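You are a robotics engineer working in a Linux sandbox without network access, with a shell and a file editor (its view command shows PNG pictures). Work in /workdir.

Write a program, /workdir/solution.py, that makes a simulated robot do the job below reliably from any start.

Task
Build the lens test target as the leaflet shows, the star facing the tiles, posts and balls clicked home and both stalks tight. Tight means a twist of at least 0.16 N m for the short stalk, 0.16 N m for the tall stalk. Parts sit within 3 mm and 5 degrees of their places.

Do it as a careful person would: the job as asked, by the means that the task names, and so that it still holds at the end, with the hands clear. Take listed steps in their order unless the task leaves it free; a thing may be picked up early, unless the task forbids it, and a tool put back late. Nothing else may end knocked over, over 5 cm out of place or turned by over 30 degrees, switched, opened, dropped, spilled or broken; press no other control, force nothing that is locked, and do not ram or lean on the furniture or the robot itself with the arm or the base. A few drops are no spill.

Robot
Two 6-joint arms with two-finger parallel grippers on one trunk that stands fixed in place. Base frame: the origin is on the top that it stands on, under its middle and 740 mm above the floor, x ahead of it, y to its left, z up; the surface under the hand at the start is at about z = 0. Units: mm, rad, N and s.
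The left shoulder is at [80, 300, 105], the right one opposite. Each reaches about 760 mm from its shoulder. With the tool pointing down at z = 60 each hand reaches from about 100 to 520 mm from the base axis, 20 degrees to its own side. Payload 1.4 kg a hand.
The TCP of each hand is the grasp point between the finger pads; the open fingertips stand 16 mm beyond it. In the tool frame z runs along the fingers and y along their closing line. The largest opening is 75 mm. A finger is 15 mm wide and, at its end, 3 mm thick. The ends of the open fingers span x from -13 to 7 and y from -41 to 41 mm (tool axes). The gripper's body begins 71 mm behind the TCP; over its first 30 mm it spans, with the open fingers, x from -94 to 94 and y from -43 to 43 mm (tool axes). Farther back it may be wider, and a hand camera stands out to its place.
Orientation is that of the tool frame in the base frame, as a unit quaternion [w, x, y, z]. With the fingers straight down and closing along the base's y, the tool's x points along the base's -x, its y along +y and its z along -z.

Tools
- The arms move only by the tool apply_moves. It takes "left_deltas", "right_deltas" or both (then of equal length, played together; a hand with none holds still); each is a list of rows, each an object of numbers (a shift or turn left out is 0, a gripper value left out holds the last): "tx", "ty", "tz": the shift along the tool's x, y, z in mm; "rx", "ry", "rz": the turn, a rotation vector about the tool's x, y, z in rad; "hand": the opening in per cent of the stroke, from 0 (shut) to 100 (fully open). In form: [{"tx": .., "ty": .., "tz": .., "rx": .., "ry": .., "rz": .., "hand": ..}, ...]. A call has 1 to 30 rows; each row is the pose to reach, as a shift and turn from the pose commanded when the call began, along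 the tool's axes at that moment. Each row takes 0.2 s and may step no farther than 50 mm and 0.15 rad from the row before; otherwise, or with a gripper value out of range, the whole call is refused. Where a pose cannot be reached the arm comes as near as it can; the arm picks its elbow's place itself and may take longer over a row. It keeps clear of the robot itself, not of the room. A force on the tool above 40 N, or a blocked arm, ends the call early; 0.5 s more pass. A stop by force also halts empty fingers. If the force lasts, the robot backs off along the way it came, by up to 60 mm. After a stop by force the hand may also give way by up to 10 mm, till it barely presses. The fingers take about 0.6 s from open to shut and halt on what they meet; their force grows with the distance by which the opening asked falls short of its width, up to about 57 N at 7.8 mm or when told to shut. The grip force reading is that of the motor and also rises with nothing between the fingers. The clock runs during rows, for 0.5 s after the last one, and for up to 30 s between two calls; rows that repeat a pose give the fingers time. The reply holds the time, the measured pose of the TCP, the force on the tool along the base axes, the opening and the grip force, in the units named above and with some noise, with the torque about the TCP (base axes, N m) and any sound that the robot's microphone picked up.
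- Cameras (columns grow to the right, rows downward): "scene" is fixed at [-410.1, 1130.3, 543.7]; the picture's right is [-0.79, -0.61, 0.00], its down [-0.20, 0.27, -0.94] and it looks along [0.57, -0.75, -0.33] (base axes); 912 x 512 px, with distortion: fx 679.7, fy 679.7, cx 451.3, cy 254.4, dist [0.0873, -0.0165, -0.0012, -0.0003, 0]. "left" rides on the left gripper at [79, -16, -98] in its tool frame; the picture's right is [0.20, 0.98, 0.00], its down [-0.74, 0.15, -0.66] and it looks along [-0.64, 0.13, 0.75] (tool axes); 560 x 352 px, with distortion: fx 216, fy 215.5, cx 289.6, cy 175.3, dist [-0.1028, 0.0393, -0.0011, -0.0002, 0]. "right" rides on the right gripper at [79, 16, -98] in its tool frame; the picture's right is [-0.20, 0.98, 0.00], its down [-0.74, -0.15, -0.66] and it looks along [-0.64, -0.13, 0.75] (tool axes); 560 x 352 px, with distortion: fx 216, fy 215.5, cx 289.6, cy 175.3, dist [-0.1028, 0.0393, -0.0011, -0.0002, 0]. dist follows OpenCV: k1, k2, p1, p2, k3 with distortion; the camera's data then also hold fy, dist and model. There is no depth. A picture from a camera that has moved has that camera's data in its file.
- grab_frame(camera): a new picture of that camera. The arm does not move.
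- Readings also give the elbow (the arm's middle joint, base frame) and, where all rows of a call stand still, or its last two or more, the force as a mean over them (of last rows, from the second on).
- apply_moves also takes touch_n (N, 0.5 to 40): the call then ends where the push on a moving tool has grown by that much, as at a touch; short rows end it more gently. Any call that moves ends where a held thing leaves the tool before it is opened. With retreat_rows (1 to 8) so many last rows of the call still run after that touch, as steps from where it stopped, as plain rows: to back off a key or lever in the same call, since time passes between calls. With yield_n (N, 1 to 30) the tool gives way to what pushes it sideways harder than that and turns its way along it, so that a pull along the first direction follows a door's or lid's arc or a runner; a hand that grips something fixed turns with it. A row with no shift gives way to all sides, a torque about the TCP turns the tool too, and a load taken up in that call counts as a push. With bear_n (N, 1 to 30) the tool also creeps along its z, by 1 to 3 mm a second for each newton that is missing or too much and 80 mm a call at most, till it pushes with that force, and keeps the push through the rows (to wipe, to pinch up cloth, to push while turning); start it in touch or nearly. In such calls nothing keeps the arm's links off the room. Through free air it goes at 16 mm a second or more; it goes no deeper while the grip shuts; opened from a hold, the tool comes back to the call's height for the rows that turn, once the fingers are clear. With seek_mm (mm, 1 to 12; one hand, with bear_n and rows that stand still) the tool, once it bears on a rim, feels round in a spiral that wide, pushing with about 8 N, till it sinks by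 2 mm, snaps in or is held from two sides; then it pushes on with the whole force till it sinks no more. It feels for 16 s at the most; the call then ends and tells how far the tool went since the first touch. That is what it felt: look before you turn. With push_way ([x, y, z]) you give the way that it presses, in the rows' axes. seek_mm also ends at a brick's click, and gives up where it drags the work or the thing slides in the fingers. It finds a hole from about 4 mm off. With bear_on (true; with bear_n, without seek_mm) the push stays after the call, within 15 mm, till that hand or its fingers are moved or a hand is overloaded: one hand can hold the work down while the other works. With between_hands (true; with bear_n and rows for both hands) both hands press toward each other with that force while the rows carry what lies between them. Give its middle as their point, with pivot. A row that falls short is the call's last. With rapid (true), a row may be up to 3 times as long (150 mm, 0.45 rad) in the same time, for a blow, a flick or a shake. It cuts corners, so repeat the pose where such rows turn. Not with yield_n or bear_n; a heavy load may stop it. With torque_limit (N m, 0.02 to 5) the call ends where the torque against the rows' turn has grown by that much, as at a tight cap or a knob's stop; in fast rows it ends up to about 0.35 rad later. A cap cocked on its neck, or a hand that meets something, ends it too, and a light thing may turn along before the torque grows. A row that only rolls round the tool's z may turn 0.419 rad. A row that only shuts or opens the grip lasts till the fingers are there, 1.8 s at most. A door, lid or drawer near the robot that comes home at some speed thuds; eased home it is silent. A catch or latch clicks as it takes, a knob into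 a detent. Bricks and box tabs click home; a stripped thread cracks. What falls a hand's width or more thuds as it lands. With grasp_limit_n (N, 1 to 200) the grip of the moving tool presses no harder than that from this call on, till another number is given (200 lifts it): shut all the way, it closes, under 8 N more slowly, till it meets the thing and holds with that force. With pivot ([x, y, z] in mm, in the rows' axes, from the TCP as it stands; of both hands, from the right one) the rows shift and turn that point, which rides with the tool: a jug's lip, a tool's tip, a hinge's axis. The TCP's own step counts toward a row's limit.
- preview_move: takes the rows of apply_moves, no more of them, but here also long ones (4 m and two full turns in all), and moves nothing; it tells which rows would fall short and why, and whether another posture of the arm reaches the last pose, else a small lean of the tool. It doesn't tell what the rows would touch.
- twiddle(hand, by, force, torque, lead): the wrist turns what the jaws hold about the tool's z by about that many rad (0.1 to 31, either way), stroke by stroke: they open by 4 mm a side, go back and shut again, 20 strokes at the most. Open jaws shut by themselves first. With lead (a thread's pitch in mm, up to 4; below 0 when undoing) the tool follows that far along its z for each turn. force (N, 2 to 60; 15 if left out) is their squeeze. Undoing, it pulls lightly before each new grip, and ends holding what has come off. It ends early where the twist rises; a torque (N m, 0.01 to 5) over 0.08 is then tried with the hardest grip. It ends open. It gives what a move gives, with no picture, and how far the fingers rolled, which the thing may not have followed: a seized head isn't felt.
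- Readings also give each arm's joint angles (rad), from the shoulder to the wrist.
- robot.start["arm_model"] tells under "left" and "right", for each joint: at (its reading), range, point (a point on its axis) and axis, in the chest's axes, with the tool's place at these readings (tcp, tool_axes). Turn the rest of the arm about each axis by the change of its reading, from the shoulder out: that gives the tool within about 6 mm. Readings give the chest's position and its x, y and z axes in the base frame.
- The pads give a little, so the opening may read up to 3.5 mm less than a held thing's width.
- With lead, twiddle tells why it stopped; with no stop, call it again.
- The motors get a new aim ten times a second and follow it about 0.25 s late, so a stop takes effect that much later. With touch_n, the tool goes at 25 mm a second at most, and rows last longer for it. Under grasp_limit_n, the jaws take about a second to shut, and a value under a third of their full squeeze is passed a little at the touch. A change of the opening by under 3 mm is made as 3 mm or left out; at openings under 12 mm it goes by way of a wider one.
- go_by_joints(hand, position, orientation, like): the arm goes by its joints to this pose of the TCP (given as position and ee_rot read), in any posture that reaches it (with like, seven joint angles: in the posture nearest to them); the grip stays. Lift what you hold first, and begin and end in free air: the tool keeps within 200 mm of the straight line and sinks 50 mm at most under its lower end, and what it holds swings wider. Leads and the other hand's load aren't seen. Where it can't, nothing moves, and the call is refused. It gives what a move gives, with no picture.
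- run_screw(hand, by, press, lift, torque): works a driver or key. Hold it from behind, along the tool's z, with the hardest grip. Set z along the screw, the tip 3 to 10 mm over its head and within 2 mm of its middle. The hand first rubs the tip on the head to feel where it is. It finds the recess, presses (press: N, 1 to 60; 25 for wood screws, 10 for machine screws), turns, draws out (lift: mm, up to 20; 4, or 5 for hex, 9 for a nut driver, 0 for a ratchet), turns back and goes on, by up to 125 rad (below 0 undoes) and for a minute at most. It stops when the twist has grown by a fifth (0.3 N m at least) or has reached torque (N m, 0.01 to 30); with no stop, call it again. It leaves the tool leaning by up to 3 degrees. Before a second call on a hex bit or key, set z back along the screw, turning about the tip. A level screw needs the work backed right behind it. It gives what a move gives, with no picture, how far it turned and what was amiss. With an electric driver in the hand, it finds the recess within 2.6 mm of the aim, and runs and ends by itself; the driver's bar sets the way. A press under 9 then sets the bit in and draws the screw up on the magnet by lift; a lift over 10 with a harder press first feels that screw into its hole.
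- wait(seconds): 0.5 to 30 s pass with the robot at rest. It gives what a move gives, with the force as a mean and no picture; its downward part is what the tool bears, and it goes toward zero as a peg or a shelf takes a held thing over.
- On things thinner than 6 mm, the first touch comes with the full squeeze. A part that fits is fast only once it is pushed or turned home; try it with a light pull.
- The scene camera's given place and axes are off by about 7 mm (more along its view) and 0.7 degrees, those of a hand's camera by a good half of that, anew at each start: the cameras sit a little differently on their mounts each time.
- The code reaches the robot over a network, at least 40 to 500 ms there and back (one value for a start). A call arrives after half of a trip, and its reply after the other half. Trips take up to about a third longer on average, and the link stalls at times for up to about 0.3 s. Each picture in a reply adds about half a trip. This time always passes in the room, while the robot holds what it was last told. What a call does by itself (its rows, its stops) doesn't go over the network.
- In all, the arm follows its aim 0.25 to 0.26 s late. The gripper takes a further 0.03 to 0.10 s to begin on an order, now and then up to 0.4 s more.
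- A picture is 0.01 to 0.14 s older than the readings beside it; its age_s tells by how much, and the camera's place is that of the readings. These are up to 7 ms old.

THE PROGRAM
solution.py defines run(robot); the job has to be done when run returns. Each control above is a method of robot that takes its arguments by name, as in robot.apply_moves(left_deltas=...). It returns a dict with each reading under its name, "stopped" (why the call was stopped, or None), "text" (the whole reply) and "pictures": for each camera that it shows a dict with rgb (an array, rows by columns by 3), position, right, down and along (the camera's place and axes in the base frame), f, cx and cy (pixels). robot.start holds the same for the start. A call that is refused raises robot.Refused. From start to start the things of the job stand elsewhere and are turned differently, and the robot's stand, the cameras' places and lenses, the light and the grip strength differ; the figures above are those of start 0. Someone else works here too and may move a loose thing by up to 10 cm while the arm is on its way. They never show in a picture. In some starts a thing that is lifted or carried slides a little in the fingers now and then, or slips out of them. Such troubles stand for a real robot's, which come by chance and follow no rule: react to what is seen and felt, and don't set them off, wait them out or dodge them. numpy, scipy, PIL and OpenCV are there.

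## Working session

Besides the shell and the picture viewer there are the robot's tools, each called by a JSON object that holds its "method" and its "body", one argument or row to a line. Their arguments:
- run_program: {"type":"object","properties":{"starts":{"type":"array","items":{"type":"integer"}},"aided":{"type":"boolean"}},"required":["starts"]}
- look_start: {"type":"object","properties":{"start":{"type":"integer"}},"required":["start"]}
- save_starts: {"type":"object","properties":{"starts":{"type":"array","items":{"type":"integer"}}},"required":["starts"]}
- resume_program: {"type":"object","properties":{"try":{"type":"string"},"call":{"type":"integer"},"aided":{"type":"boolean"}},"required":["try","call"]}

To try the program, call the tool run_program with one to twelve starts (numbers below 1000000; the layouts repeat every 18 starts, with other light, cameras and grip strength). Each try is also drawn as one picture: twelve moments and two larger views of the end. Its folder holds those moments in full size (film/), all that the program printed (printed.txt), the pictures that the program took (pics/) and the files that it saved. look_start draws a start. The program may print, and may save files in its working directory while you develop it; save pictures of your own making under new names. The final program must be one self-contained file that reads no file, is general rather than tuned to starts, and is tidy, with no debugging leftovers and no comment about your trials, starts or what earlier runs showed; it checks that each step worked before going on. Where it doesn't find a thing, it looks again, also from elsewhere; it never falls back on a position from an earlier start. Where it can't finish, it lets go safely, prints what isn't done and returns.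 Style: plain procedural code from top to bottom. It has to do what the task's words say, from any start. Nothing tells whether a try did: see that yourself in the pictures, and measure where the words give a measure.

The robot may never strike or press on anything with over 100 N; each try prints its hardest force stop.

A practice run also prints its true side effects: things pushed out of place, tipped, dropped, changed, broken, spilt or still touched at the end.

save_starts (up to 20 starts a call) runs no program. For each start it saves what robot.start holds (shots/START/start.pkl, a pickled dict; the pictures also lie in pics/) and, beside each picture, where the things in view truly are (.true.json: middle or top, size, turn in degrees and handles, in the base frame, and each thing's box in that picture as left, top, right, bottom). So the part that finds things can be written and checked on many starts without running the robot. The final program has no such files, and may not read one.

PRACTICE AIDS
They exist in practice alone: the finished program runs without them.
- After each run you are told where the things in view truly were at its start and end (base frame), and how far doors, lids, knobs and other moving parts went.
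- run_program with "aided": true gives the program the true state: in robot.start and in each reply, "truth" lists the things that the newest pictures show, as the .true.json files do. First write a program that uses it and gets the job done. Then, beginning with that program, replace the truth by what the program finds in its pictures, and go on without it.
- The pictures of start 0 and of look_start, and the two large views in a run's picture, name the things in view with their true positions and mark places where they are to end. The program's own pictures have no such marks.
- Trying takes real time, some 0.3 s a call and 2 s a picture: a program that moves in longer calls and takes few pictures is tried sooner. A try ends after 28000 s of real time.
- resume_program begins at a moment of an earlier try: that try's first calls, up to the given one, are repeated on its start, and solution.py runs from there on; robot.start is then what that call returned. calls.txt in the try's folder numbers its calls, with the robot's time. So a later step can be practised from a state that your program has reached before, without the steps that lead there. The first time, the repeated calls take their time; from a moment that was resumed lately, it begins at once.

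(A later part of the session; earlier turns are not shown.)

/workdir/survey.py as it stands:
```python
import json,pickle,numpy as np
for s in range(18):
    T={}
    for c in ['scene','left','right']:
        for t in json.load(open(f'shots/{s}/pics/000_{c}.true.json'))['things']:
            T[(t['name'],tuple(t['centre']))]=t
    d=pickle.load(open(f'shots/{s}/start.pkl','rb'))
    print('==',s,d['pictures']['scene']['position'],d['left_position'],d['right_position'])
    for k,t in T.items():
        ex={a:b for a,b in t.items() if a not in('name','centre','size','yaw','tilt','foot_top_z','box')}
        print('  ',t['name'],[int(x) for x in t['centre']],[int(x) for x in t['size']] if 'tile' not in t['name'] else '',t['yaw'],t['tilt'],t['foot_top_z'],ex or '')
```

View /tmp/sc0.png

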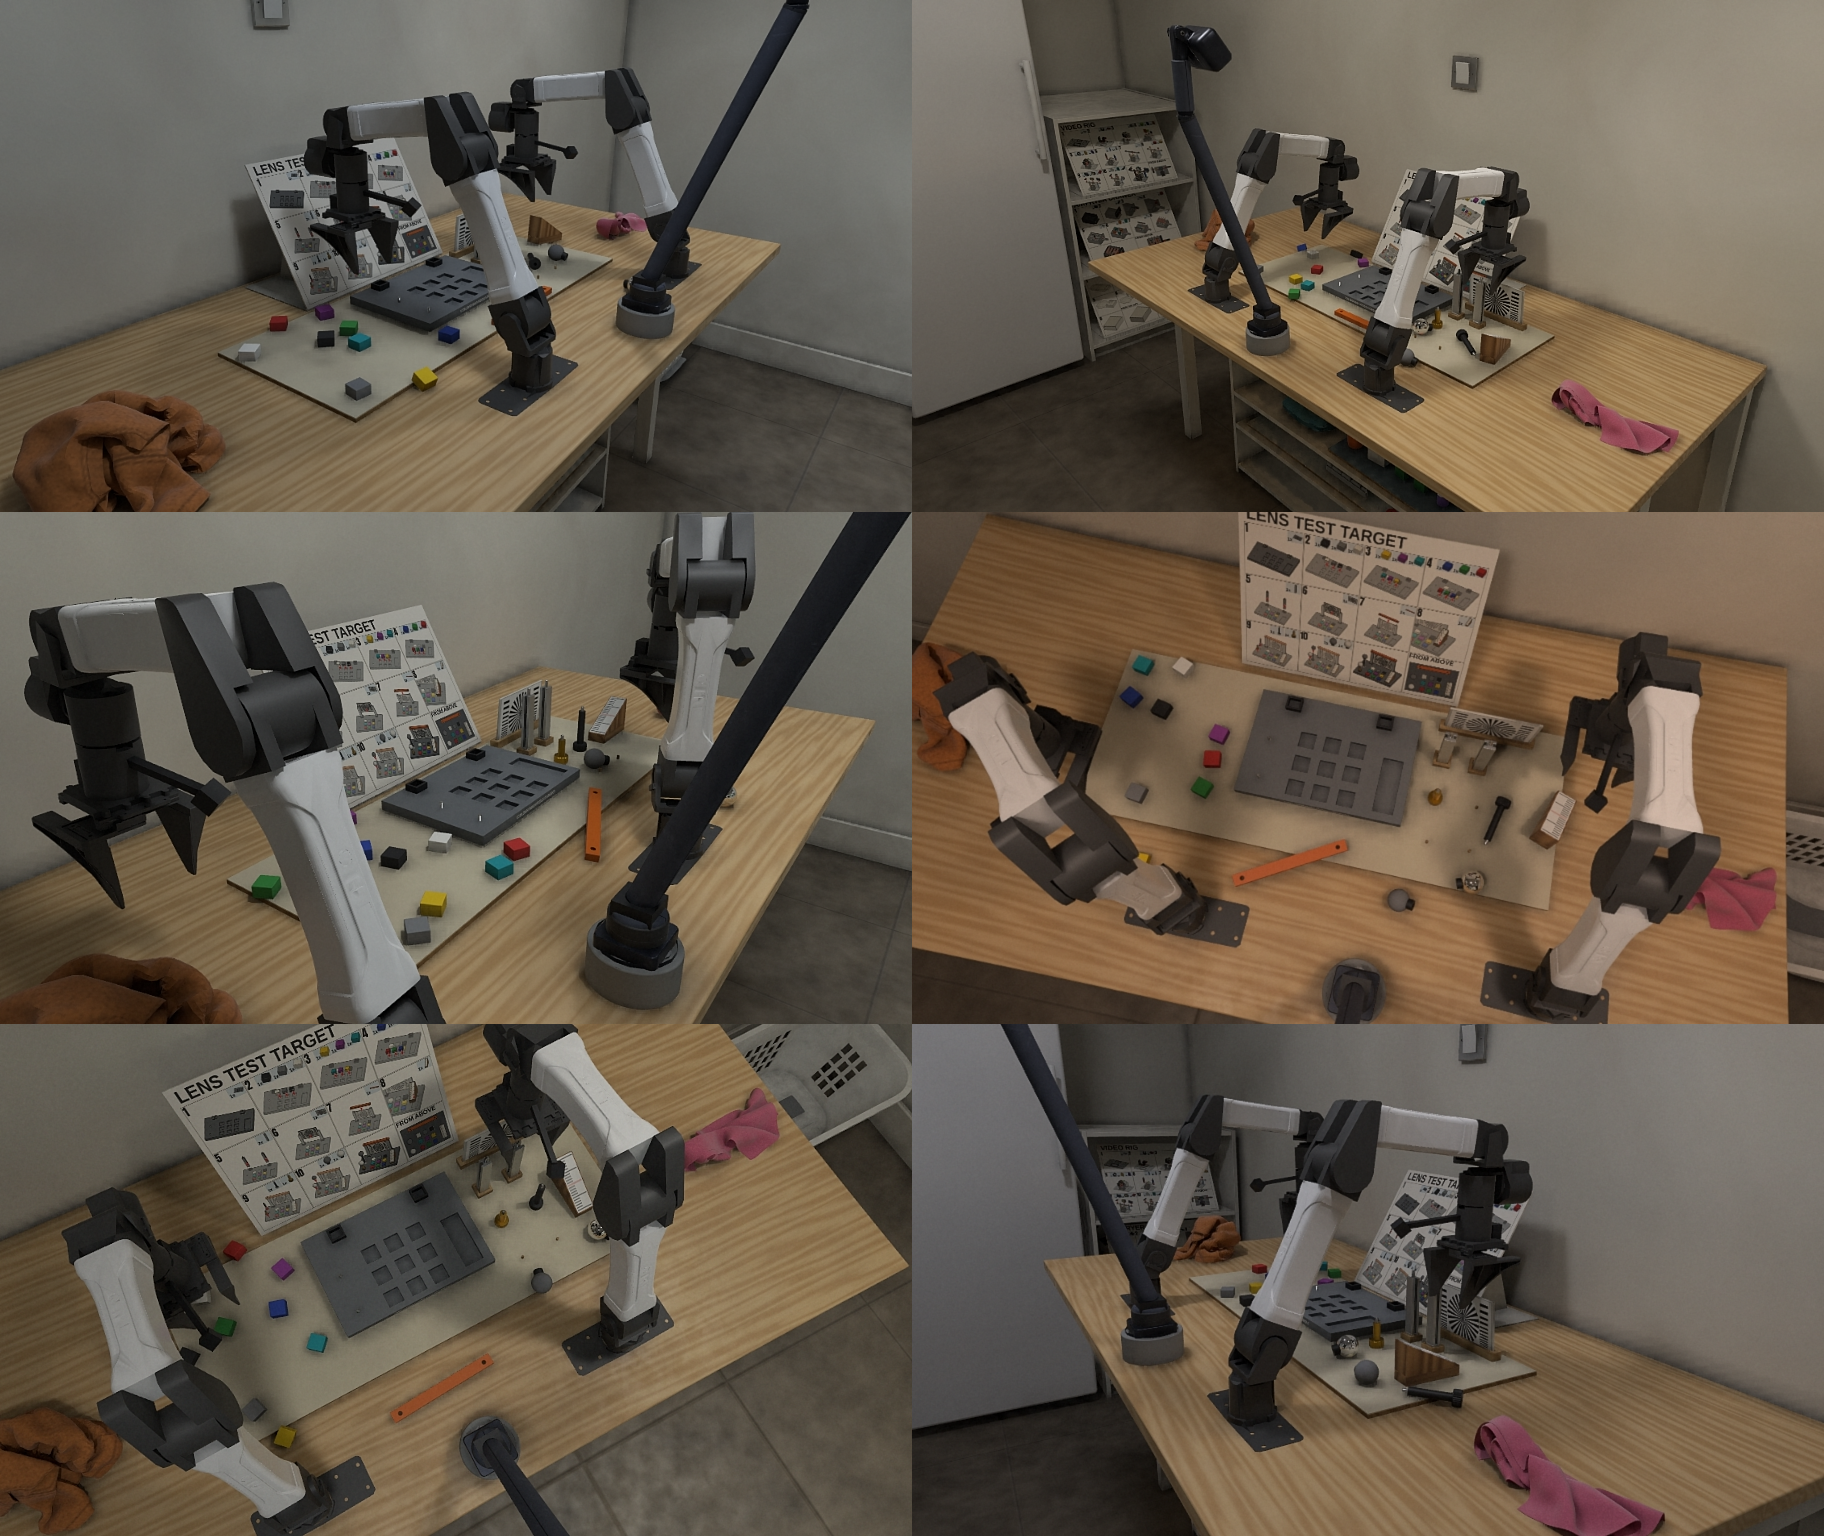

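View /tmp/sc1.png

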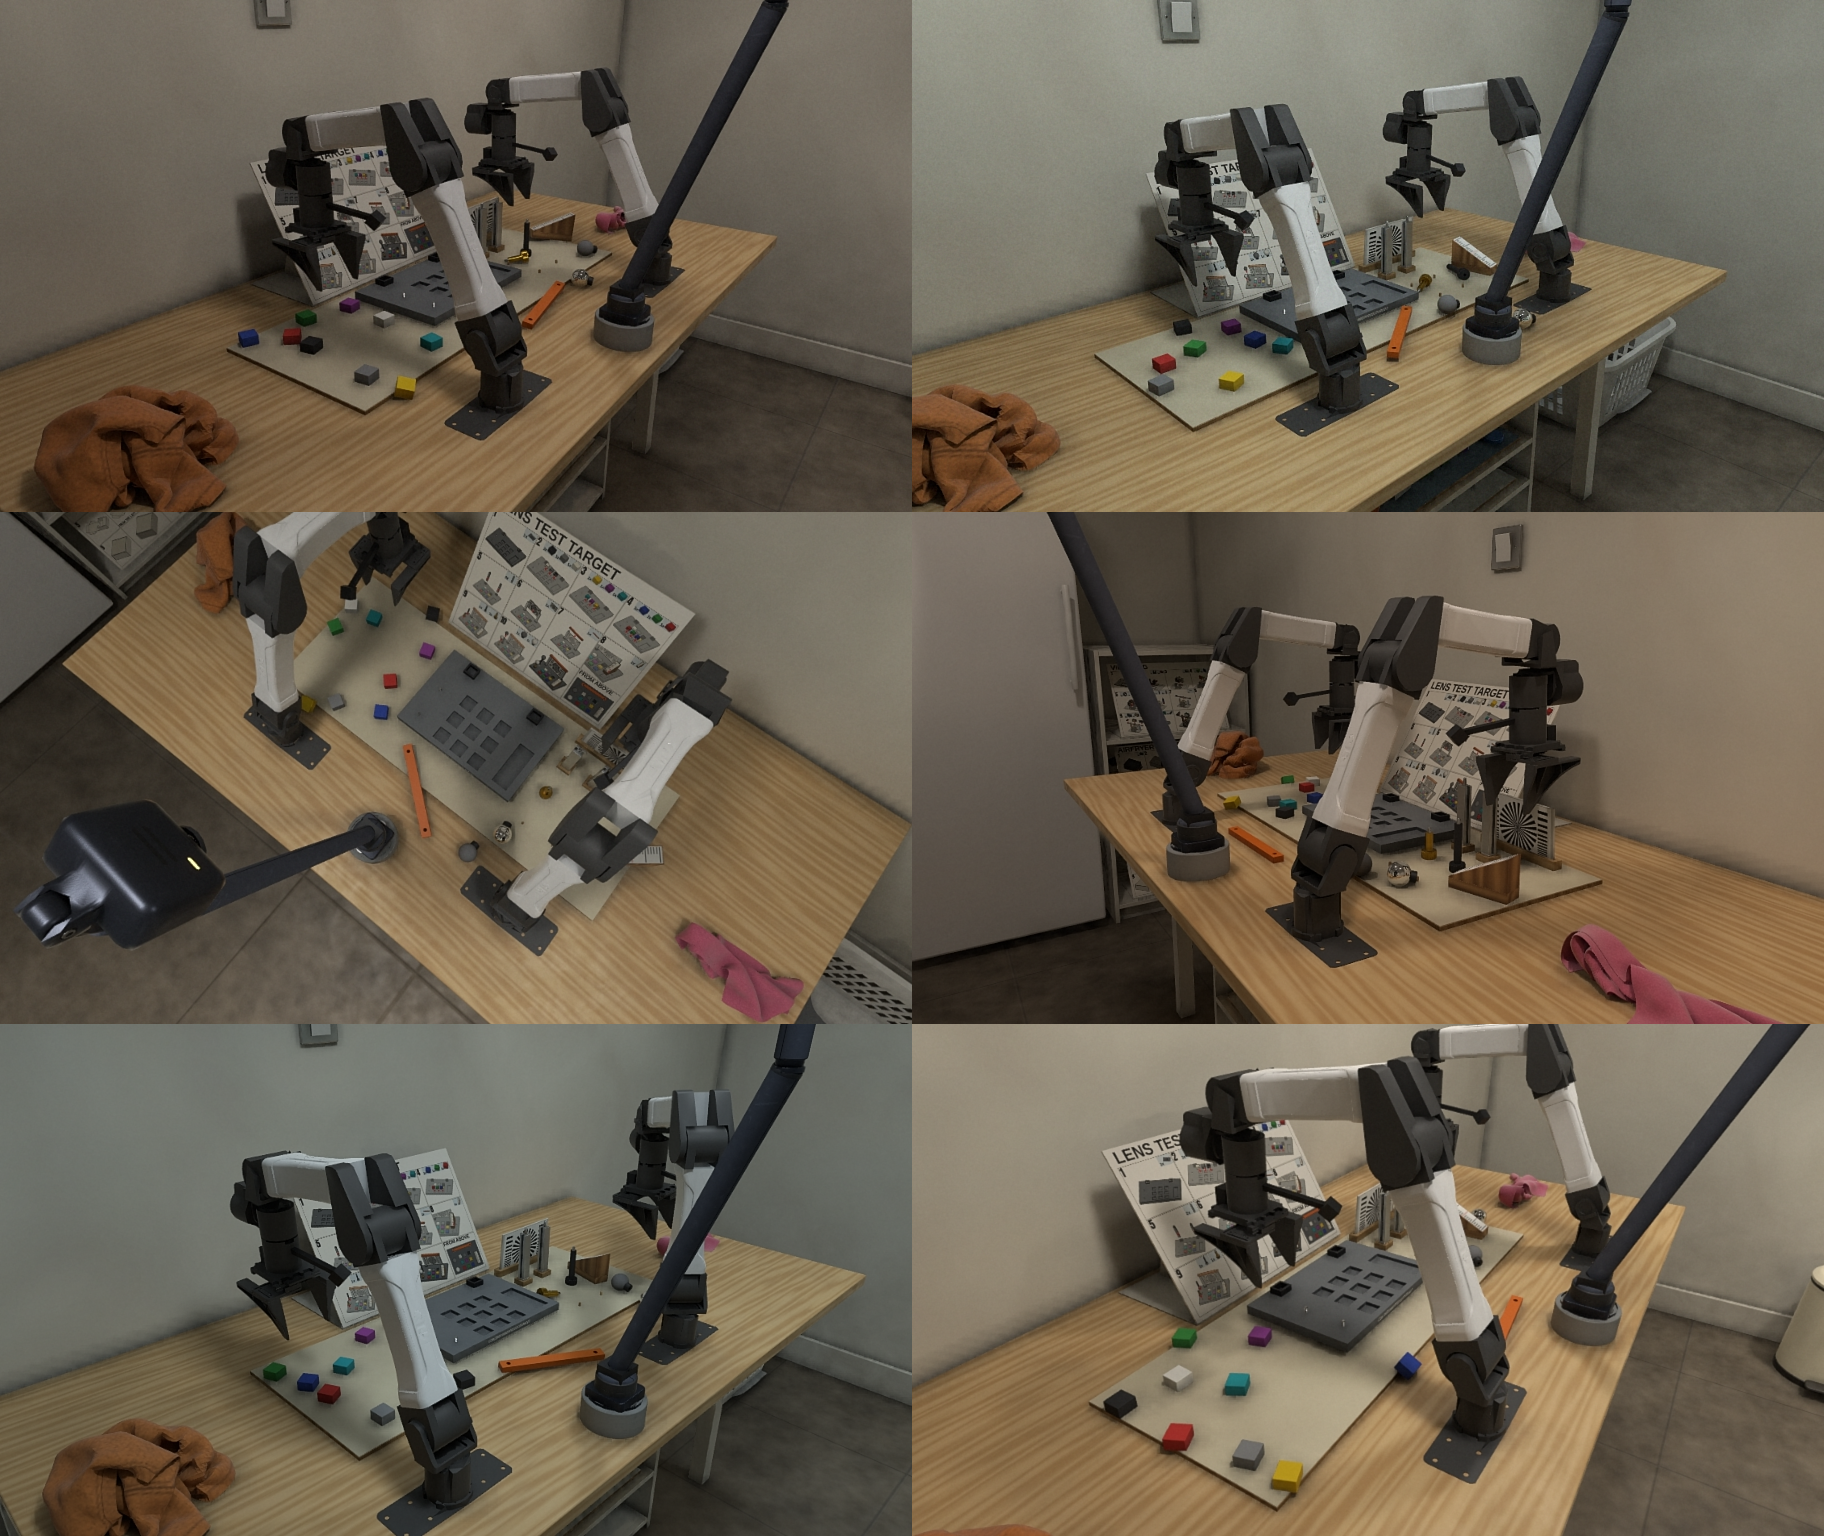

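View /tmp/sc2.png

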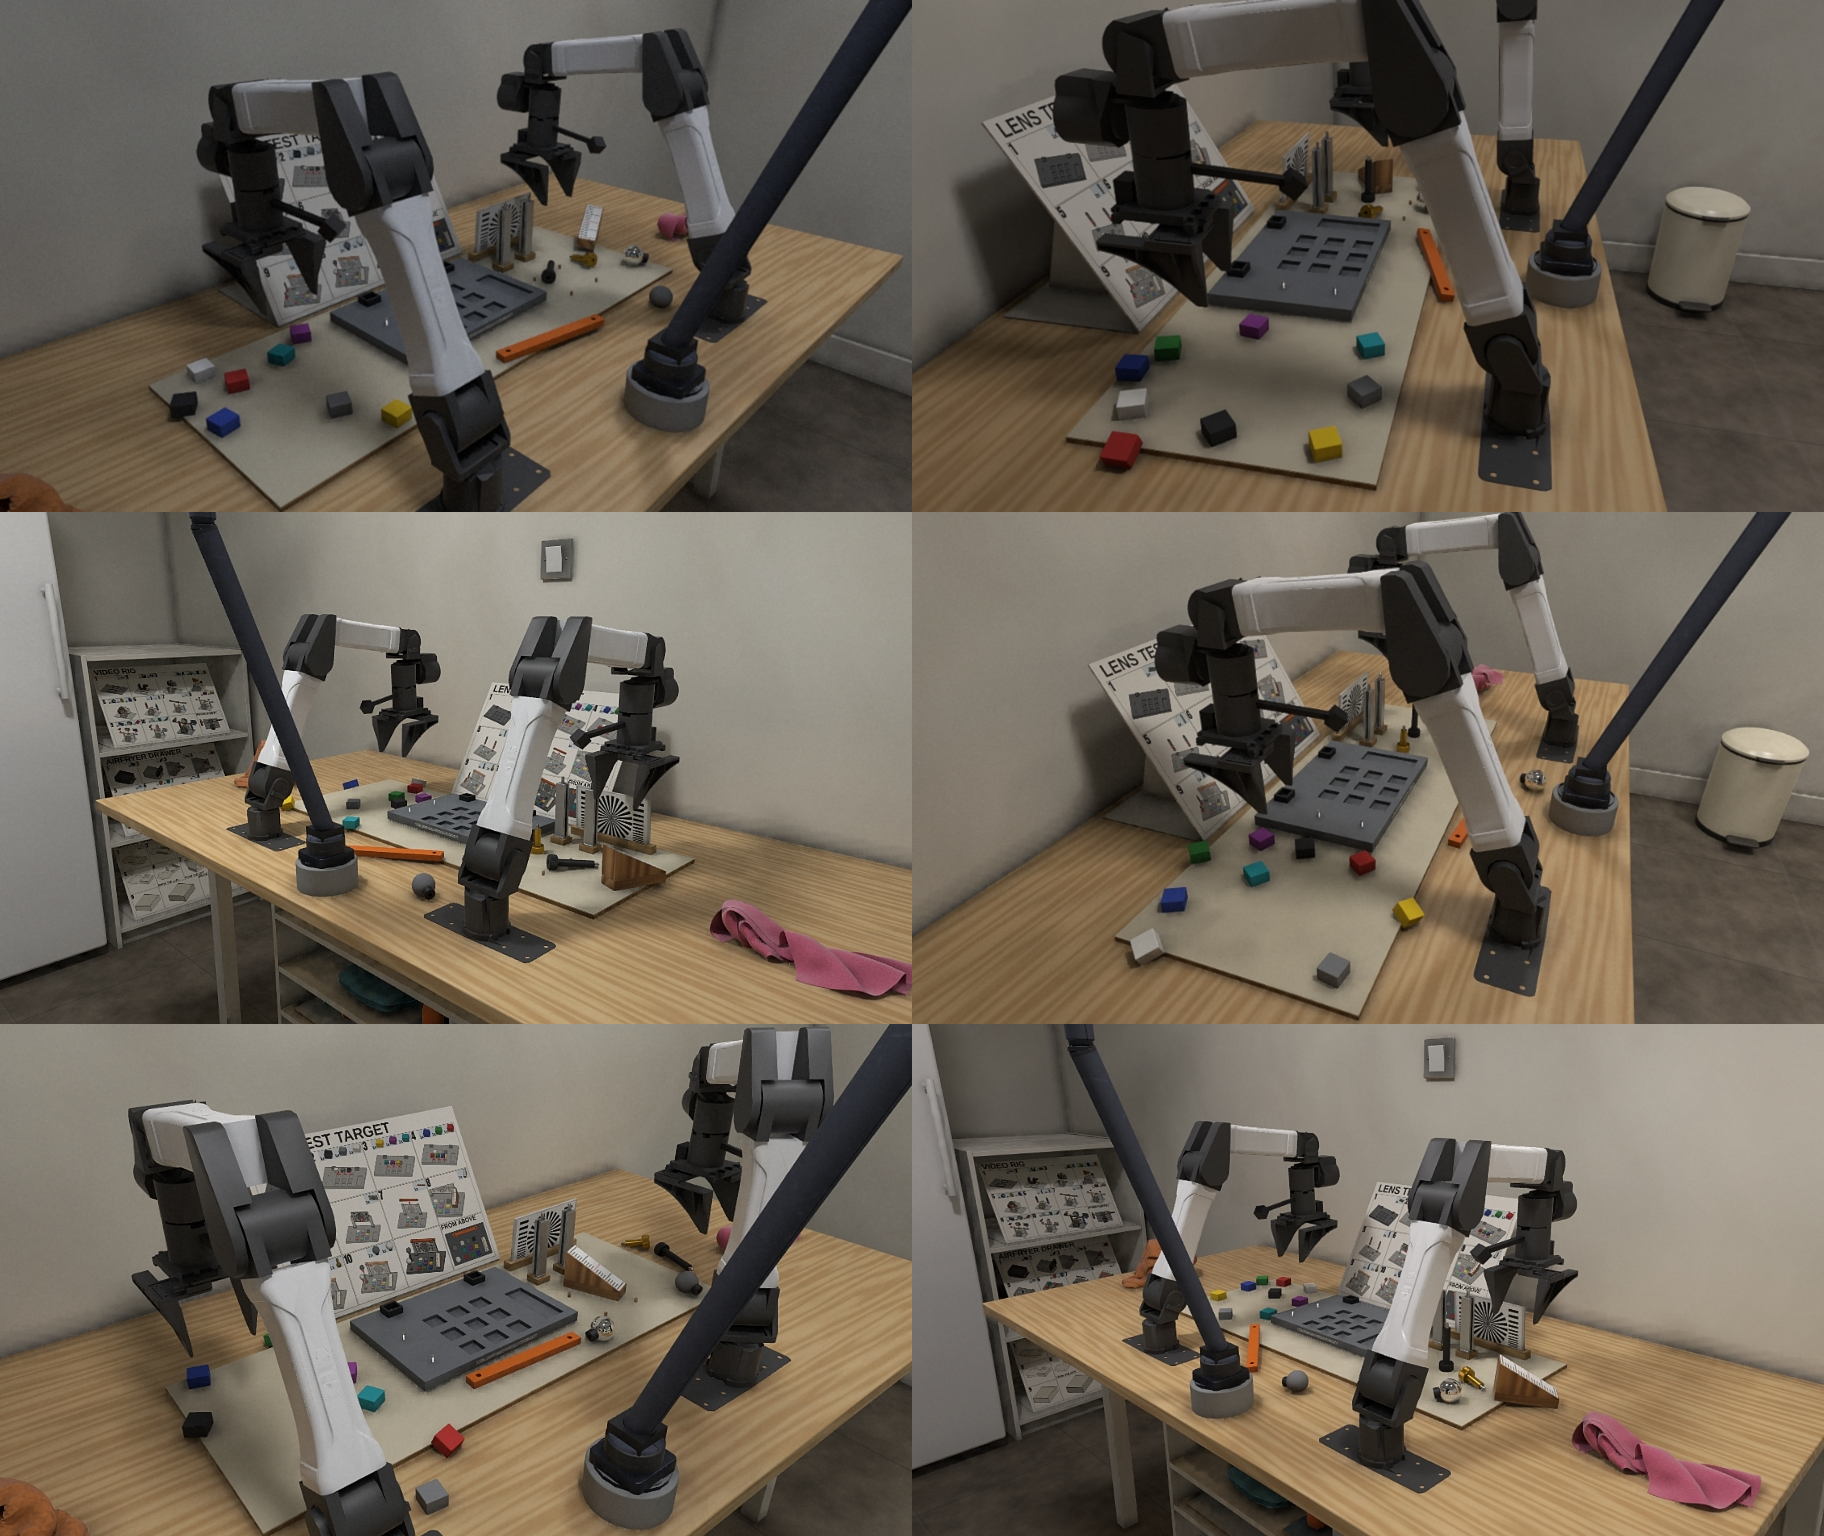

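```bash
cd /workdir; python3 survey.py | sed -n '/== 13/,$p'
```

```text
== 13 [100.6 905.4 481.8] [398.0, 297.3, 131.8] [307.8, -297.4, 130.7]
   target base [373, 16, 24] [300, 200, 32] -90.0 0 [8.0, 40.0] 
   white tile [460, 386, 17]  23.0 0 [8.0, 26.0] 
   grey tile [224, 314, 17]  49.0 0 [8.0, 26.0] 
   black tile [357, 403, 17]  -135.0 0 [8.0, 26.0] 
   teal tile [235, 225, 17]  -58.0 0 [8.0, 26.0] 
   purple tile [388, 215, 17]  171.0 0 [8.0, 26.0] 
   yellow tile [245, 403, 17]  -62.0 0 [8.0, 26.0] 
   red tile [438, 447, 13]  0.0 22 [0.0, 27.0] 
   green tile [472, 282, 17]  20.0 0 [8.0, 26.0] 
   blue tile [493, 328, 17]  6.0 0 [8.0, 26.0] 
   star chart [476, -254, 59] [158, 4, 102] -90.0 4 [8.0, 110.0] 
   orange rail [187, -23, 14] [200, 20, 12] -72.0 11 [0.0, 28.0] 
   focus ramp [343, -345, 42] [36, 100, 68] 32.0 0 [8.0, 76.0] 
   grooved post [413, -184, 74] [20, 16, 131] -90.0 0 [8.0, 139.0] 
   grooved post [414, -249, 74] [20, 16, 131] -90.0 0 [8.0, 139.0] 
   short stalk [314, -193, 18] [25, 25, 54] -57.0 100 [-2.0, 38.0] 
== 14 [-601.1 -891.1  443.3] [398.0, 297.1, 131.4] [397.9, -297.5, 130.9]
   target base [380, 30, 24] [300, 200, 32] -90.0 0 [8.0, 40.0] 
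   white tile [527, 349, 14]  -166.0 20 [0.0, 27.0] 
   grey tile [287, 307, 17]  -137.0 0 [8.0, 26.0] 
   black tile [359, 233, 17]  -103.0 0 [8.0, 26.0] 
   teal tile [199, 199, 17]  32.0 0 [8.0, 26.0] 
   purple tile [425, 222, 17]  171.0 0 [8.0, 26.0] 
   yellow tile [190, 424, 16]  -44.0 24 [-1.0, 32.0] 
   red tile [475, 306, 17]  103.0 0 [8.0, 26.0] 
   green tile [395, 283, 17]  -165.0 0 [8.0, 26.0] 
   blue tile [399, 464, 13]  -171.0 21 [0.0, 26.0] 
   star chart [482, -240, 59] [158, 4, 102] -90.0 4 [8.0, 110.0] 
   orange rail [151, 17, 11] [200, 20, 12] -62.0 5 [0.0, 21.0] 
   focus ramp [342, -369, 42] [36, 100, 68] 67.0 0 [8.0, 76.0] 
   grooved post [420, -170, 74] [20, 16, 131] -90.0 0 [8.0, 139.0] 
   grooved post [420, -235, 74] [20, 16, 131] -90.0 0 [8.0, 139.0] 
   short stalk [345, -170, 35] [25, 25, 54] -90.0 0 [8.0, 62.0] 
== 15 [ 35.3 914.1 537.3] [399.0, 297.5, 129.6] [398.6, -298.1, 131.1]
   target base [380, 80, 24] [300, 200, 32] -90.0 0 [8.0, 40.0] 
   white tile [461, 505, 15]  -39.0 24 [-1.0, 32.0] 
   grey tile [241, 461, 17]  171.0 0 [8.0, 26.0] 
   black tile [374, 265, 17]  31.0 0 [8.0, 26.0] 
   teal tile [410, 343, 17]  53.0 0 [8.0, 26.0] 
   purple tile [445, 268, 17]  -112.0 0 [8.0, 26.0] 
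   yellow tile [191, 339, 16]  -35.0 27 [-1.0, 33.0] 
   red tile [282, 266, 17]  145.0 0 [8.0, 26.0] 
   green tile [512, 330, 17]  -49.0 0 [8.0, 26.0] 
   blue tile [481, 428, 17]  118.0 0 [8.0, 26.0] 
   star chart [482, -190, 59] [158, 4, 102] -90.0 4 [8.0, 110.0] 
   orange rail [162, 57, 6] [200, 20, 12] 83.0 0 [0.0, 12.0] 
   focus ramp [314, -349, 42] [36, 100, 68] -20.0 0 [8.0, 76.0] 
   grooved post [420, -120, 74] [20, 16, 131] -90.0 0 [8.0, 139.0] 
   grooved post [420, -185, 74] [20, 16, 131] -90.0 0 [8.0, 139.0] 
   short stalk [345, -120, 35] [25, 25, 54] -90.0 0 [8.0, 62.0] 
== 16 [-330.7  498.9  574.6] [399.2, 297.4, 131.6] [233.7, -494.5, 131.0]
   target base [380, -70, 24] [300, 200, 32] -90.0 0 [8.0, 40.0] 
   white tile [470, 156, 17]  -89.0 0 [8.0, 26.0] 
   grey tile [125, 182, 9]  172.0 0 [0.0, 18.0] 
   black tile [397, 345, 17]  143.0 0 [8.0, 26.0] 
   teal tile [307, 149, 17]  -153.0 0 [8.0, 26.0] 
   purple tile [377, 146, 17]  56.0 0 [8.0, 26.0] 
   red tile [182, 116, 13]  -76.0 24 [0.0, 27.0] 
   green tile [526, 180, 14]  -65.0 18 [0.0, 28.0] 
   blue tile [496, 309, 17]  -109.0 0 [8.0, 26.0] 
   star chart [482, -340, 59] [158, 4, 102] -90.0 4 [8.0, 110.0] 
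   orange rail [250, -79, 14] [200, 20, 12] 86.0 0 [8.0, 20.0] 
   focus ramp [336, -322, 42] [36, 100, 68] -70.0 0 [8.0, 76.0] 
   grooved post [420, -270, 74] [20, 16, 131] -90.0 0 [8.0, 139.0] 
   grooved post [420, -335, 74] [20, 16, 131] -90.0 0 [8.0, 139.0] 
   short stalk [413, -527, 10] [25, 25, 54] 143.0 101 [-13.0, 32.0] 
   mirror ball [226, -211, 25] [38, 36, 45] -5.0 77 [2.0, 47.0] 
== 17 [-563.7 -884.6  512.2] [398.6, 296.8, 133.1] [399.1, -297.8, 131.1]
   target base [380, 80, 24] [300, 200, 32] -90.0 0 [8.0, 40.0] 
   white tile [494, 344, 17]  63.0 0 [8.0, 26.0] 
   grey tile [239, 337, 17]  -129.0 0 [8.0, 26.0] 
   black tile [408, 375, 17]  -140.0 0 [8.0, 26.0] 
   teal tile [303, 266, 17]  -169.0 0 [8.0, 26.0] 
   purple tile [406, 280, 17]  10.0 0 [8.0, 26.0] 
   yellow tile [306, 463, 17]  -83.0 0 [8.0, 26.0] 
   red tile [485, 436, 17]  -166.0 0 [8.0, 26.0] 
   green tile [456, 487, 17]  -44.0 0 [8.0, 26.0] 
   blue tile [401, 472, 17]  -85.0 0 [8.0, 26.0] 
   star chart [482, -190, 59] [158, 4, 102] -90.0 4 [8.0, 110.0] 
   orange rail [171, 145, 12] [200, 20, 12] -129.0 5 [0.0, 24.0] 
   focus ramp [341, -362, 40] [36, 100, 68] 37.0 7 [0.0, 79.0] 
   grooved post [420, -120, 74] [20, 16, 131] -90.0 0 [8.0, 139.0] 
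   grooved post [420, -185, 74] [20, 16, 131] -90.0 0 [8.0, 139.0] 
   short stalk [323, -272, 18] [25, 25, 54] -47.0 100 [-2.0, 38.0] 
```

```bash
mkdir -p /workdir/dev && cd /workdir/dev && cat > geo.py <<'E'
import numpy as np, cv2, pickle, json
def ray(cam,px):
    K=np.array([[cam['f'],0,cam['cx']],[0,cam.get('fy',cam['f']),cam['cy']],[0,0,1.]])
    p=cv2.undistortPointsIter(np.array(px,float).reshape(-1,1,2),K,np.array(cam['dist'],float),None,None,(3,50,1e-9)).reshape(-1,2)
    R=np.array([cam['right'],cam['down'],cam['along']]).T
    return (R@np.c_[p,np.ones(len(p))].T).T
def onz(cam,px,z):
    r=ray(cam,px); o=np.array(cam['position'])
    return o+r*((z-o[2])/r[:,2:3])
def proj(cam,P):
    R=np.array([cam['right'],cam['down'],cam['along']])
    q=(np.atleast_2d(P)-cam['position'])@R.T
    K=np.array([[cam['f'],0,cam['cx']],[0,cam.get('fy',cam['f']),cam['cy']],[0,0,1.]])
    return cv2.projectPoints(q.astype(float),np.zeros(3),np.zeros(3),K,np.array(cam['dist'],float))[0].reshape(-1,2)
def start(s): return pickle.load(open(f'/workdir/shots/{s}/start.pkl','rb'))
def tri(cams,pxs):
    A=np.zeros((3,3));b=np.zeros(3)
    for c,p in zip(cams,pxs):
        r=ray(c,p)[0]; r/=np.linalg.norm(r); M=np.eye(3)-np.outer(r,r); A+=M;b+=M@np.array(c['position'])
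    return np.linalg.solve(A,b)
E
python3 -c "
from geo import *
c0=start(0)['pictures']['scene'];c3=start(3)['pictures']['scene'];c11=start(11)['pictures']['scene']
print(onz(c0,[[305,306],[219,354],[356,416],[612,260]],0))
print(onz(c3,[[1243-912,662-512],[1461-912,704-512],[1133-912,650-512],[1548-912,908-512]],0))
print(tri([c0,c11],[[246,163],[1102-912,1150-1024]]))
print(tri([c3,c11],[[1499-912,549-512],[1320-912,1100-1024]]))
for s in range(18):
    d=start(s);print(s,[ (round(d['pictures'][c]['f']),d['pictures'][c]['rgb'].shape[:2],d['pictures'][c]['cx'],d['pictures'][c]['cy'],d['pictures'][c]['dist'][:2]) for c in ('scene','left','right')])
"; python3 -c "import mujoco;print(mujoco.__version__)"; python3 -c "
import importlib.metadata as m
print([(d.name,d.version) for d in m.distributions()])"
```

```text
[[ 566.69024851  325.68316756    0.        ]
 [ 528.10214963  545.66082112    0.        ]
 [ 210.59022222  542.07912428    0.        ]
 [ 200.97966281 -287.30952509    0.        ]]
[[ 520.7333735   354.21529721    0.        ]
 [ 529.17587149  -67.89308473    0.        ]
 [ 496.29161628  563.42747287    0.        ]
 [ 194.09685421 -274.56802324    0.        ]]
[599.35376204 401.4361478  291.92732661]
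[607.8212642  -69.79359256 289.88987255]
0 [(680, (512, 912), 451.3, 254.4, array([ 0.0873, -0.0165])), (216, (352, 560), 289.6, 175.3, array([-0.1028,  0.0393])), (216, (352, 560), 289.6, 175.3, array([-0.1028,  0.0393]))]
1 [(680, (512, 912), 451.3, 254.4, array([ 0.0873, -0.0165])), (216, (352, 560), 289.6, 175.3, array([-0.1028,  0.0393])), (216, (352, 560), 289.6, 175.3, array([-0.1028,  0.0393]))]
2 [(680, (512, 912), 451.3, 254.4, array([ 0.0873, -0.0165])), (216, (352, 560), 289.6, 175.3, array([-0.1028,  0.0393])), (216, (352, 560), 289.6, 175.3, array([-0.1028,  0.0393]))]
3 [(625, (512, 912), 451.3, 254.4, array([ 0.0873, -0.0165])), (216, (352, 560), 289.6, 175.3, array([-0.1028,  0.0393])), (216, (352, 560), 289.6, 175.3, array([-0.1028,  0.0393]))]
4 [(578, (512, 912), 451.3, 254.4, array([ 0.0873, -0.0165])), (216, (352, 560), 289.6, 175.3, array([-0.1028,  0.0393])), (216, (352, 560), 289.6, 175.3, array([-0.1028,  0.0393]))]
5 [(680, (512, 912), 451.3, 254.4, array([ 0.0873, -0.0165])), (216, (352, 560), 289.6, 175.3, array([-0.1028,  0.0393])), (216, (352, 560), 289.6, 175.3, array([-0.1028,  0.0393]))]
6 [(680, (512, 912), 451.3, 254.4, array([ 0.0873, -0.0165])), (216, (352, 560), 289.6, 175.3, array([-0.1028,  0.0393])), (216, (352, 560), 289.6, 175.3, array([-0.1028,  0.0393]))]
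7 [(680, (512, 912), 451.3, 254.4, array([ 0.0873, -0.0165])), (216, (352, 560), 289.6, 175.3, array([-0.1028,  0.0393])), (216, (352, 560), 289.6, 175.3, array([-0.1028,  0.0393]))]
8 [(503, (512, 912), 451.3, 254.4, array([ 0.0873, -0.0165])), (216, (352, 560), 289.6, 175.3, array([-0.1028,  0.0393])), (216, (352, 560), 289.6, 175.3, array([-0.1028,  0.0393]))]
9 [(680, (512, 912), 451.3, 254.4, array([ 0.0873, -0.0165])), (216, (352, 560), 289.6, 175.3, array([-0.1028,  0.0393])), (216, (352, 560), 289.6, 175.3, array([-0.1028,  0.0393]))]
10 [(680, (512, 912), 451.3, 254.4, array([ 0.0873, -0.0165])), (216, (352, 560), 289.6, 175.3, array([-0.1028,  0.0393])), (216, (352, 560), 289.6, 175.3, array([-0.1028,  0.0393]))]
11 [(575, (512, 912), 451.3, 254.4, array([ 0.0873, -0.0165])), (216, (352, 560), 289.6, 175.3, array([-0.1028,  0.0393])), (216, (352, 560), 289.6, 175.3, array([-0.1028,  0.0393]))]
12 [(680, (512, 912), 451.3, 254.4, array([ 0.0873, -0.0165])), (216, (352, 560), 289.6, 175.3, array([-0.1028,  0.0393])), (216, (352, 560), 289.6, 175.3, array([-0.1028,  0.0393]))]
13 [(680, (512, 912), 451.3, 254.4, array([ 0.0873, -0.0165])), (216, (352, 560), 289.6, 175.3, array([-0.1028,  0.0393])), (216, (352, 560), 289.6, 175.3, array([-0.1028,  0.0393]))]
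14 [(680, (512, 912), 451.3, 254.4, array([ 0.0873, -0.0165])), (216, (352, 560), 289.6, 175.3, array([-0.1028,  0.0393])), (216, (352, 560), 289.6, 175.3, array([-0.1028,  0.0393]))]
15 [(590, (512, 912), 451.3, 254.4, array([ 0.0873, -0.0165])), (216, (352, 560), 289.6, 175.3, array([-0.1028,  0.0393])), (216, (352, 560), 289.6, 175.3, array([-0.1028,  0.0393]))]
16 [(680, (512, 912), 451.3, 254.4, array([ 0.0873, -0.0165])), (216, (352, 560), 289.6, 175.3, array([-0.1028,  0.0393])), (216, (352, 560), 289.6, 175.3, array([-0.1028,  0.0393]))]
17 [(680, (512, 912), 451.3, 254.4, array([ 0.0873, -0.0165])), (216, (352, 560), 289.6, 175.3, array([-0.1028,  0.0393])), (216, (352, 560), 289.6, 175.3, array([-0.1028,  0.0393]))]
3.10.0
[('opencv-python-headless', '4.12.0.88'), ('PyOpenGL', '3.1.10'), ('scipy', '1.16.1'), ('pillow', '12.3.0'), ('fsspec', '2024.12.0'), ('numpy', '2.3.5'), ('absl-py', '2.2.2'), ('glfw', '2.10.0'), ('mujoco', '3.10.0'), ('etils', '1.12.0'), ('typing_extensions', '4.15.0'), ('importlib_resources', '6.4.4'), ('zipp', '3.21.0')]
```

```bash
cd /workdir && cat > solution.py <<'E'
import numpy as np, pickle, time, os, sys
from scipy.spatial.transform import Rotation as Rot
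def R_of(q): return Rot.from_quat([q[1],q[2],q[3],q[0]]).as_matrix()
def q_of(R):
    q=Rot.from_matrix(R).as_quat(); return [float(q[3]),float(q[0]),float(q[1]),float(q[2])]
DOWN=np.diag([-1.,1,-1])
def pose(yaw,pitch): return Rot.from_euler('z',yaw,degrees=True).as_matrix()@Rot.from_euler('y',-pitch,degrees=True).as_matrix()@DOWN
def run(robot):
    print(os.getcwd(),os.listdir('.'),os.path.exists('/workdir/dev/geo.py'),sys.version,os.cpu_count())
    print([a for a in dir(robot) if not a.startswith('_')])
    print(robot.start.keys())
    print(robot.start.get('truth'))
    log=[]
    cmd={h:[np.array(robot.start[h+'_position']),R_of(robot.start[h+'_ee_rot'])] for h in('left','right')}
    def move(h,p,R,**k):
        p0,R0=cmd[h]; p=np.array(p,float)
        d=R0.T@(p-p0); rv=Rot.from_matrix(R0.T@R).as_rotvec()
        n=int(max(1,np.ceil(np.linalg.norm(d)/30),np.ceil(np.linalg.norm(rv)/0.12)))
        rows=[dict(zip(('tx','ty','tz','rx','ry','rz'),map(float,np.r_[d,rv]*(i+1)/n))) for i in range(n)]
        t=time.time()
        r=robot.apply_moves(**{h+'_deltas':rows},**k)
        cmd[h]=[p,R]
        print('move',h,p,'->',r[h+'_position'],np.degrees(Rot.from_matrix(R_of(r[h+'_ee_rot'])@R.T).as_rotvec()).round(2),r[h+'_force'],r['stopped'],list(r['pictures']),r['clock'],round(time.time()-t,2))
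        log.append(r)
        return r
    r=move('left',[380,297,260],pose(0,0))
    print(r['text']); print(r.keys())
    move('left',[440,260,300],pose(0,60))
    for z,x in((290,560),(200,535),(125,515)):
        for y in ((290,200,110,20) if z!=200 else (20,110,200,290)):
            yaw=np.degrees(np.arctan2(y-300,x-60))*0.6
            move('left',[x,y,z],pose(yaw,55))
            t=time.time()
            r=robot.grab_frame(camera='left'); log.append(r)
            print('grab',time.time()-t,r['clock'] if 'clock' in r else None)
    print(r['text']); print(r.keys()); print(r.get('truth'))
    move('left',[400,250,250],pose(0,20))
    pickle.dump(log,open('log.pkl','wb'))
E
```

```text
(no output)
```

{"method": "run_program", "body": {
  "starts": [0],
  "aided": true
}}

```text
start 0: the program ran to its end; ended at 23 s after 27 calls; force stops 1, the hardest at 45 N; side effects: none; picture: runs/003_start0/film.png
truly, at the start (base frame, mm): target base middle [380.0, 130.0, 24.0], turned -90.0 degrees; white tile middle [458.0, 528.0, 17.0], turned 34.0 degrees; grey tile middle [237.0, 502.0, 17.0], turned 172.0 degrees; black tile middle [396.0, 419.0, 17.0], turned 46.0 degrees; teal tile middle [342.0, 393.0, 17.0], turned -1.0 degrees; purple tile middle [479.0, 346.0, 17.0], turned 67.0 degrees; yellow tile middle [182.0, 414.0, 13.0], turned 172.0 degrees; red tile middle [507.0, 429.0, 17.0], turned -47.0 degrees; green tile middle [395.0, 366.0, 17.0], turned 35.0 degrees; blue tile middle [240.0, 277.0, 17.0], turned -86.0 degrees; star chart middle [482.0, -140.0, 59.0], turned -90.0 degrees; orange rail middle [209.0, 82.0, 14.0], turned 92.0 degrees; focus ramp middle [387.0, -313.0, 40.0], turned -5.0 degrees; grooved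 post middle [420.0, -70.0, 74.0], turned -90.0 degrees; grooved post middle [420.0, -135.0, 74.0], turned -90.0 degrees; mirror ball middle [81.0, -147.0, 17.0], turned -100.0 degrees
truly, at the end (base frame, mm): target base middle [380.0, 130.0, 24.0], turned -90.0 degrees; white tile middle [458.0, 528.0, 17.0], turned 34.0 degrees; grey tile middle [237.0, 502.0, 17.0], turned 172.0 degrees; black tile middle [396.0, 419.0, 17.0], turned 46.0 degrees; teal tile middle [342.0, 393.0, 17.0], turned -1.0 degrees; purple tile middle [479.0, 346.0, 17.0], turned 67.0 degrees; yellow tile middle [182.0, 414.0, 13.0], turned 172.0 degrees; red tile middle [507.0, 429.0, 17.0], turned -47.0 degrees; green tile middle [395.0, 366.0, 17.0], turned 35.0 degrees; blue tile middle [240.0, 277.0, 17.0], turned -86.0 degrees; star chart middle [482.0, -140.0, 59.0], turned -90.0 degrees; orange rail middle [209.0, 82.0, 14.0], turned 92.0 degrees; focus ramp middle [387.0, -313.0, 40.0], turned -5.0 degrees; grooved post middle [420.0, -70.0, 74.0], turned -90.0 degrees; grooved post middle [420.0, -135.0, 74.0], turned -90.0 degrees; mirror ball middle [81.0, -147.0, 17.0], turned -100.0 degrees
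move left [515.  20. 125.] -> [534.8, 30.6, 48.8] [ 3.68 -0.98 -0.08] [-5.4, 7.0, 5.8] None [] 20.2 1.04
grab 0.41274118423461914 None
taken
dict_keys(['stopped', 'text', 'taken', 'truth', 'pictures'])
[{'name': 'target base', 'centre': [380.0, 130.0, 24.0], 'size': [300.0, 200.0, 32.0], 'yaw': -90.0, 'tilt': 0, 'foot_top_z': [8.0, 40.0]}, {'name': 'white tile', 'centre': [458.0, 528.0, 17.0], 'size': [28.0, 28.0, 18.0], 'yaw': 34.0, 'tilt': 0, 'foot_top_z': [8.0, 26.0]}, {'name': 'grey tile', 'centre': [237.0, 502.0, 17.0], 'size': [28.0, 28.0, 18.0], 'yaw': 172.0, 'tilt': 0, 'foot_top_z': [8.0, 26.0]}, {'name': 'black tile', 'centre': [396.0, 419.0, 17.0], 'size': [28.0, 28.0, 18.0], 'yaw': 46.0, 'tilt': 0, 'foot_top_z': [8.0, 26.0]}, {'name': 'teal tile', 'centre': [342.0, 393.0, 17.0], 'size': [28.0, 28.0, 18.0], 'yaw': -1.0, 'tilt': 0, 'foot_top_z': [8.0, 26.0]}, {'name': 'purple tile', 'centre': [479.0, 346.0, 17.0], 'size': [28.0, 28.0, 18.0], 'yaw': 67.0, 'tilt': 0, 'foot_top_z': [8.0, 26.0]}, {'name': 'yellow tile', 'centre': [182.0, 414.0, 13.0], 'size': [28.0, 28.0, 18.0], 'yaw': 172.0, 'tilt': 21, 'foot_top_z': [0.0, 27.0]}, {'name': 'red tile', 'centre': [507.0, 429.0, 17.0], 'size': [28.0, 28.0, 18.0], 'yaw': -47.0, 'tilt': 0, 'foot_top_z': [8.0, 26.0]}, {'name': 'green tile', 'centre': [395.0, 366.0, 17.0], 'size': [28.0, 28.0, 18.0], 'yaw': 35.0, 'tilt': 0, 'foot_top_z': [8.0, 26.0]}, {'name': 'blue tile', 'centre': [240.0, 277.0, 17.0], 'size': [28.0, 28.0, 18.0], 'yaw': -86.0, 'tilt': 0, 'foot_top_z': [8.0, 26.0]}, {'name': 'star chart', 'centre': [482.0, -140.0, 59.0], 'size': [158.0, 4.0, 102.0], 'yaw': -90.0, 'tilt': 4, 'foot_top_z': [8.0, 110.0]}, {'name': 'orange rail', 'centre': [209.0, 82.0, 14.0], 'size': [200.0, 20.0, 12.0], 'yaw': 92.0, 'tilt':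 0, 'foot_top_z': [8.0, 20.0]}, {'name': 'focus ramp', 'centre': [387.0, -313.0, 40.0], 'size': [36.0, 100.0, 68.0], 'yaw': -5.0, 'tilt': 7, 'foot_top_z': [0.0, 79.0]}, {'name': 'grooved post', 'centre': [420.0, -70.0, 74.0], 'size': [20.0, 16.0, 131.0], 'yaw': -90.0, 'tilt': 0, 'foot_top_z': [8.0, 139.0]}, {'name': 'grooved post', 'centre': [420.0, -135.0, 74.0], 'size': [20.0, 16.0, 131.0], 'yaw': -90.0, 'tilt': 0, 'foot_top_z': [8.0, 139.0]}, {'name': 'mirror ball', 'centre': [81.0, -147.0, 17.0], 'size': [38.0, 36.0, 45.0], 'yaw': -100.0, 'tilt': 77, 'foot_top_z': [-6.0, 39.0]}]
move left [400. 250. 250.] -> [418.4, 250.3, 172.7] [-0.1  -1.2   0.56] [-3.4, 1.1, -2.2] None [] 22.9 0.96
```

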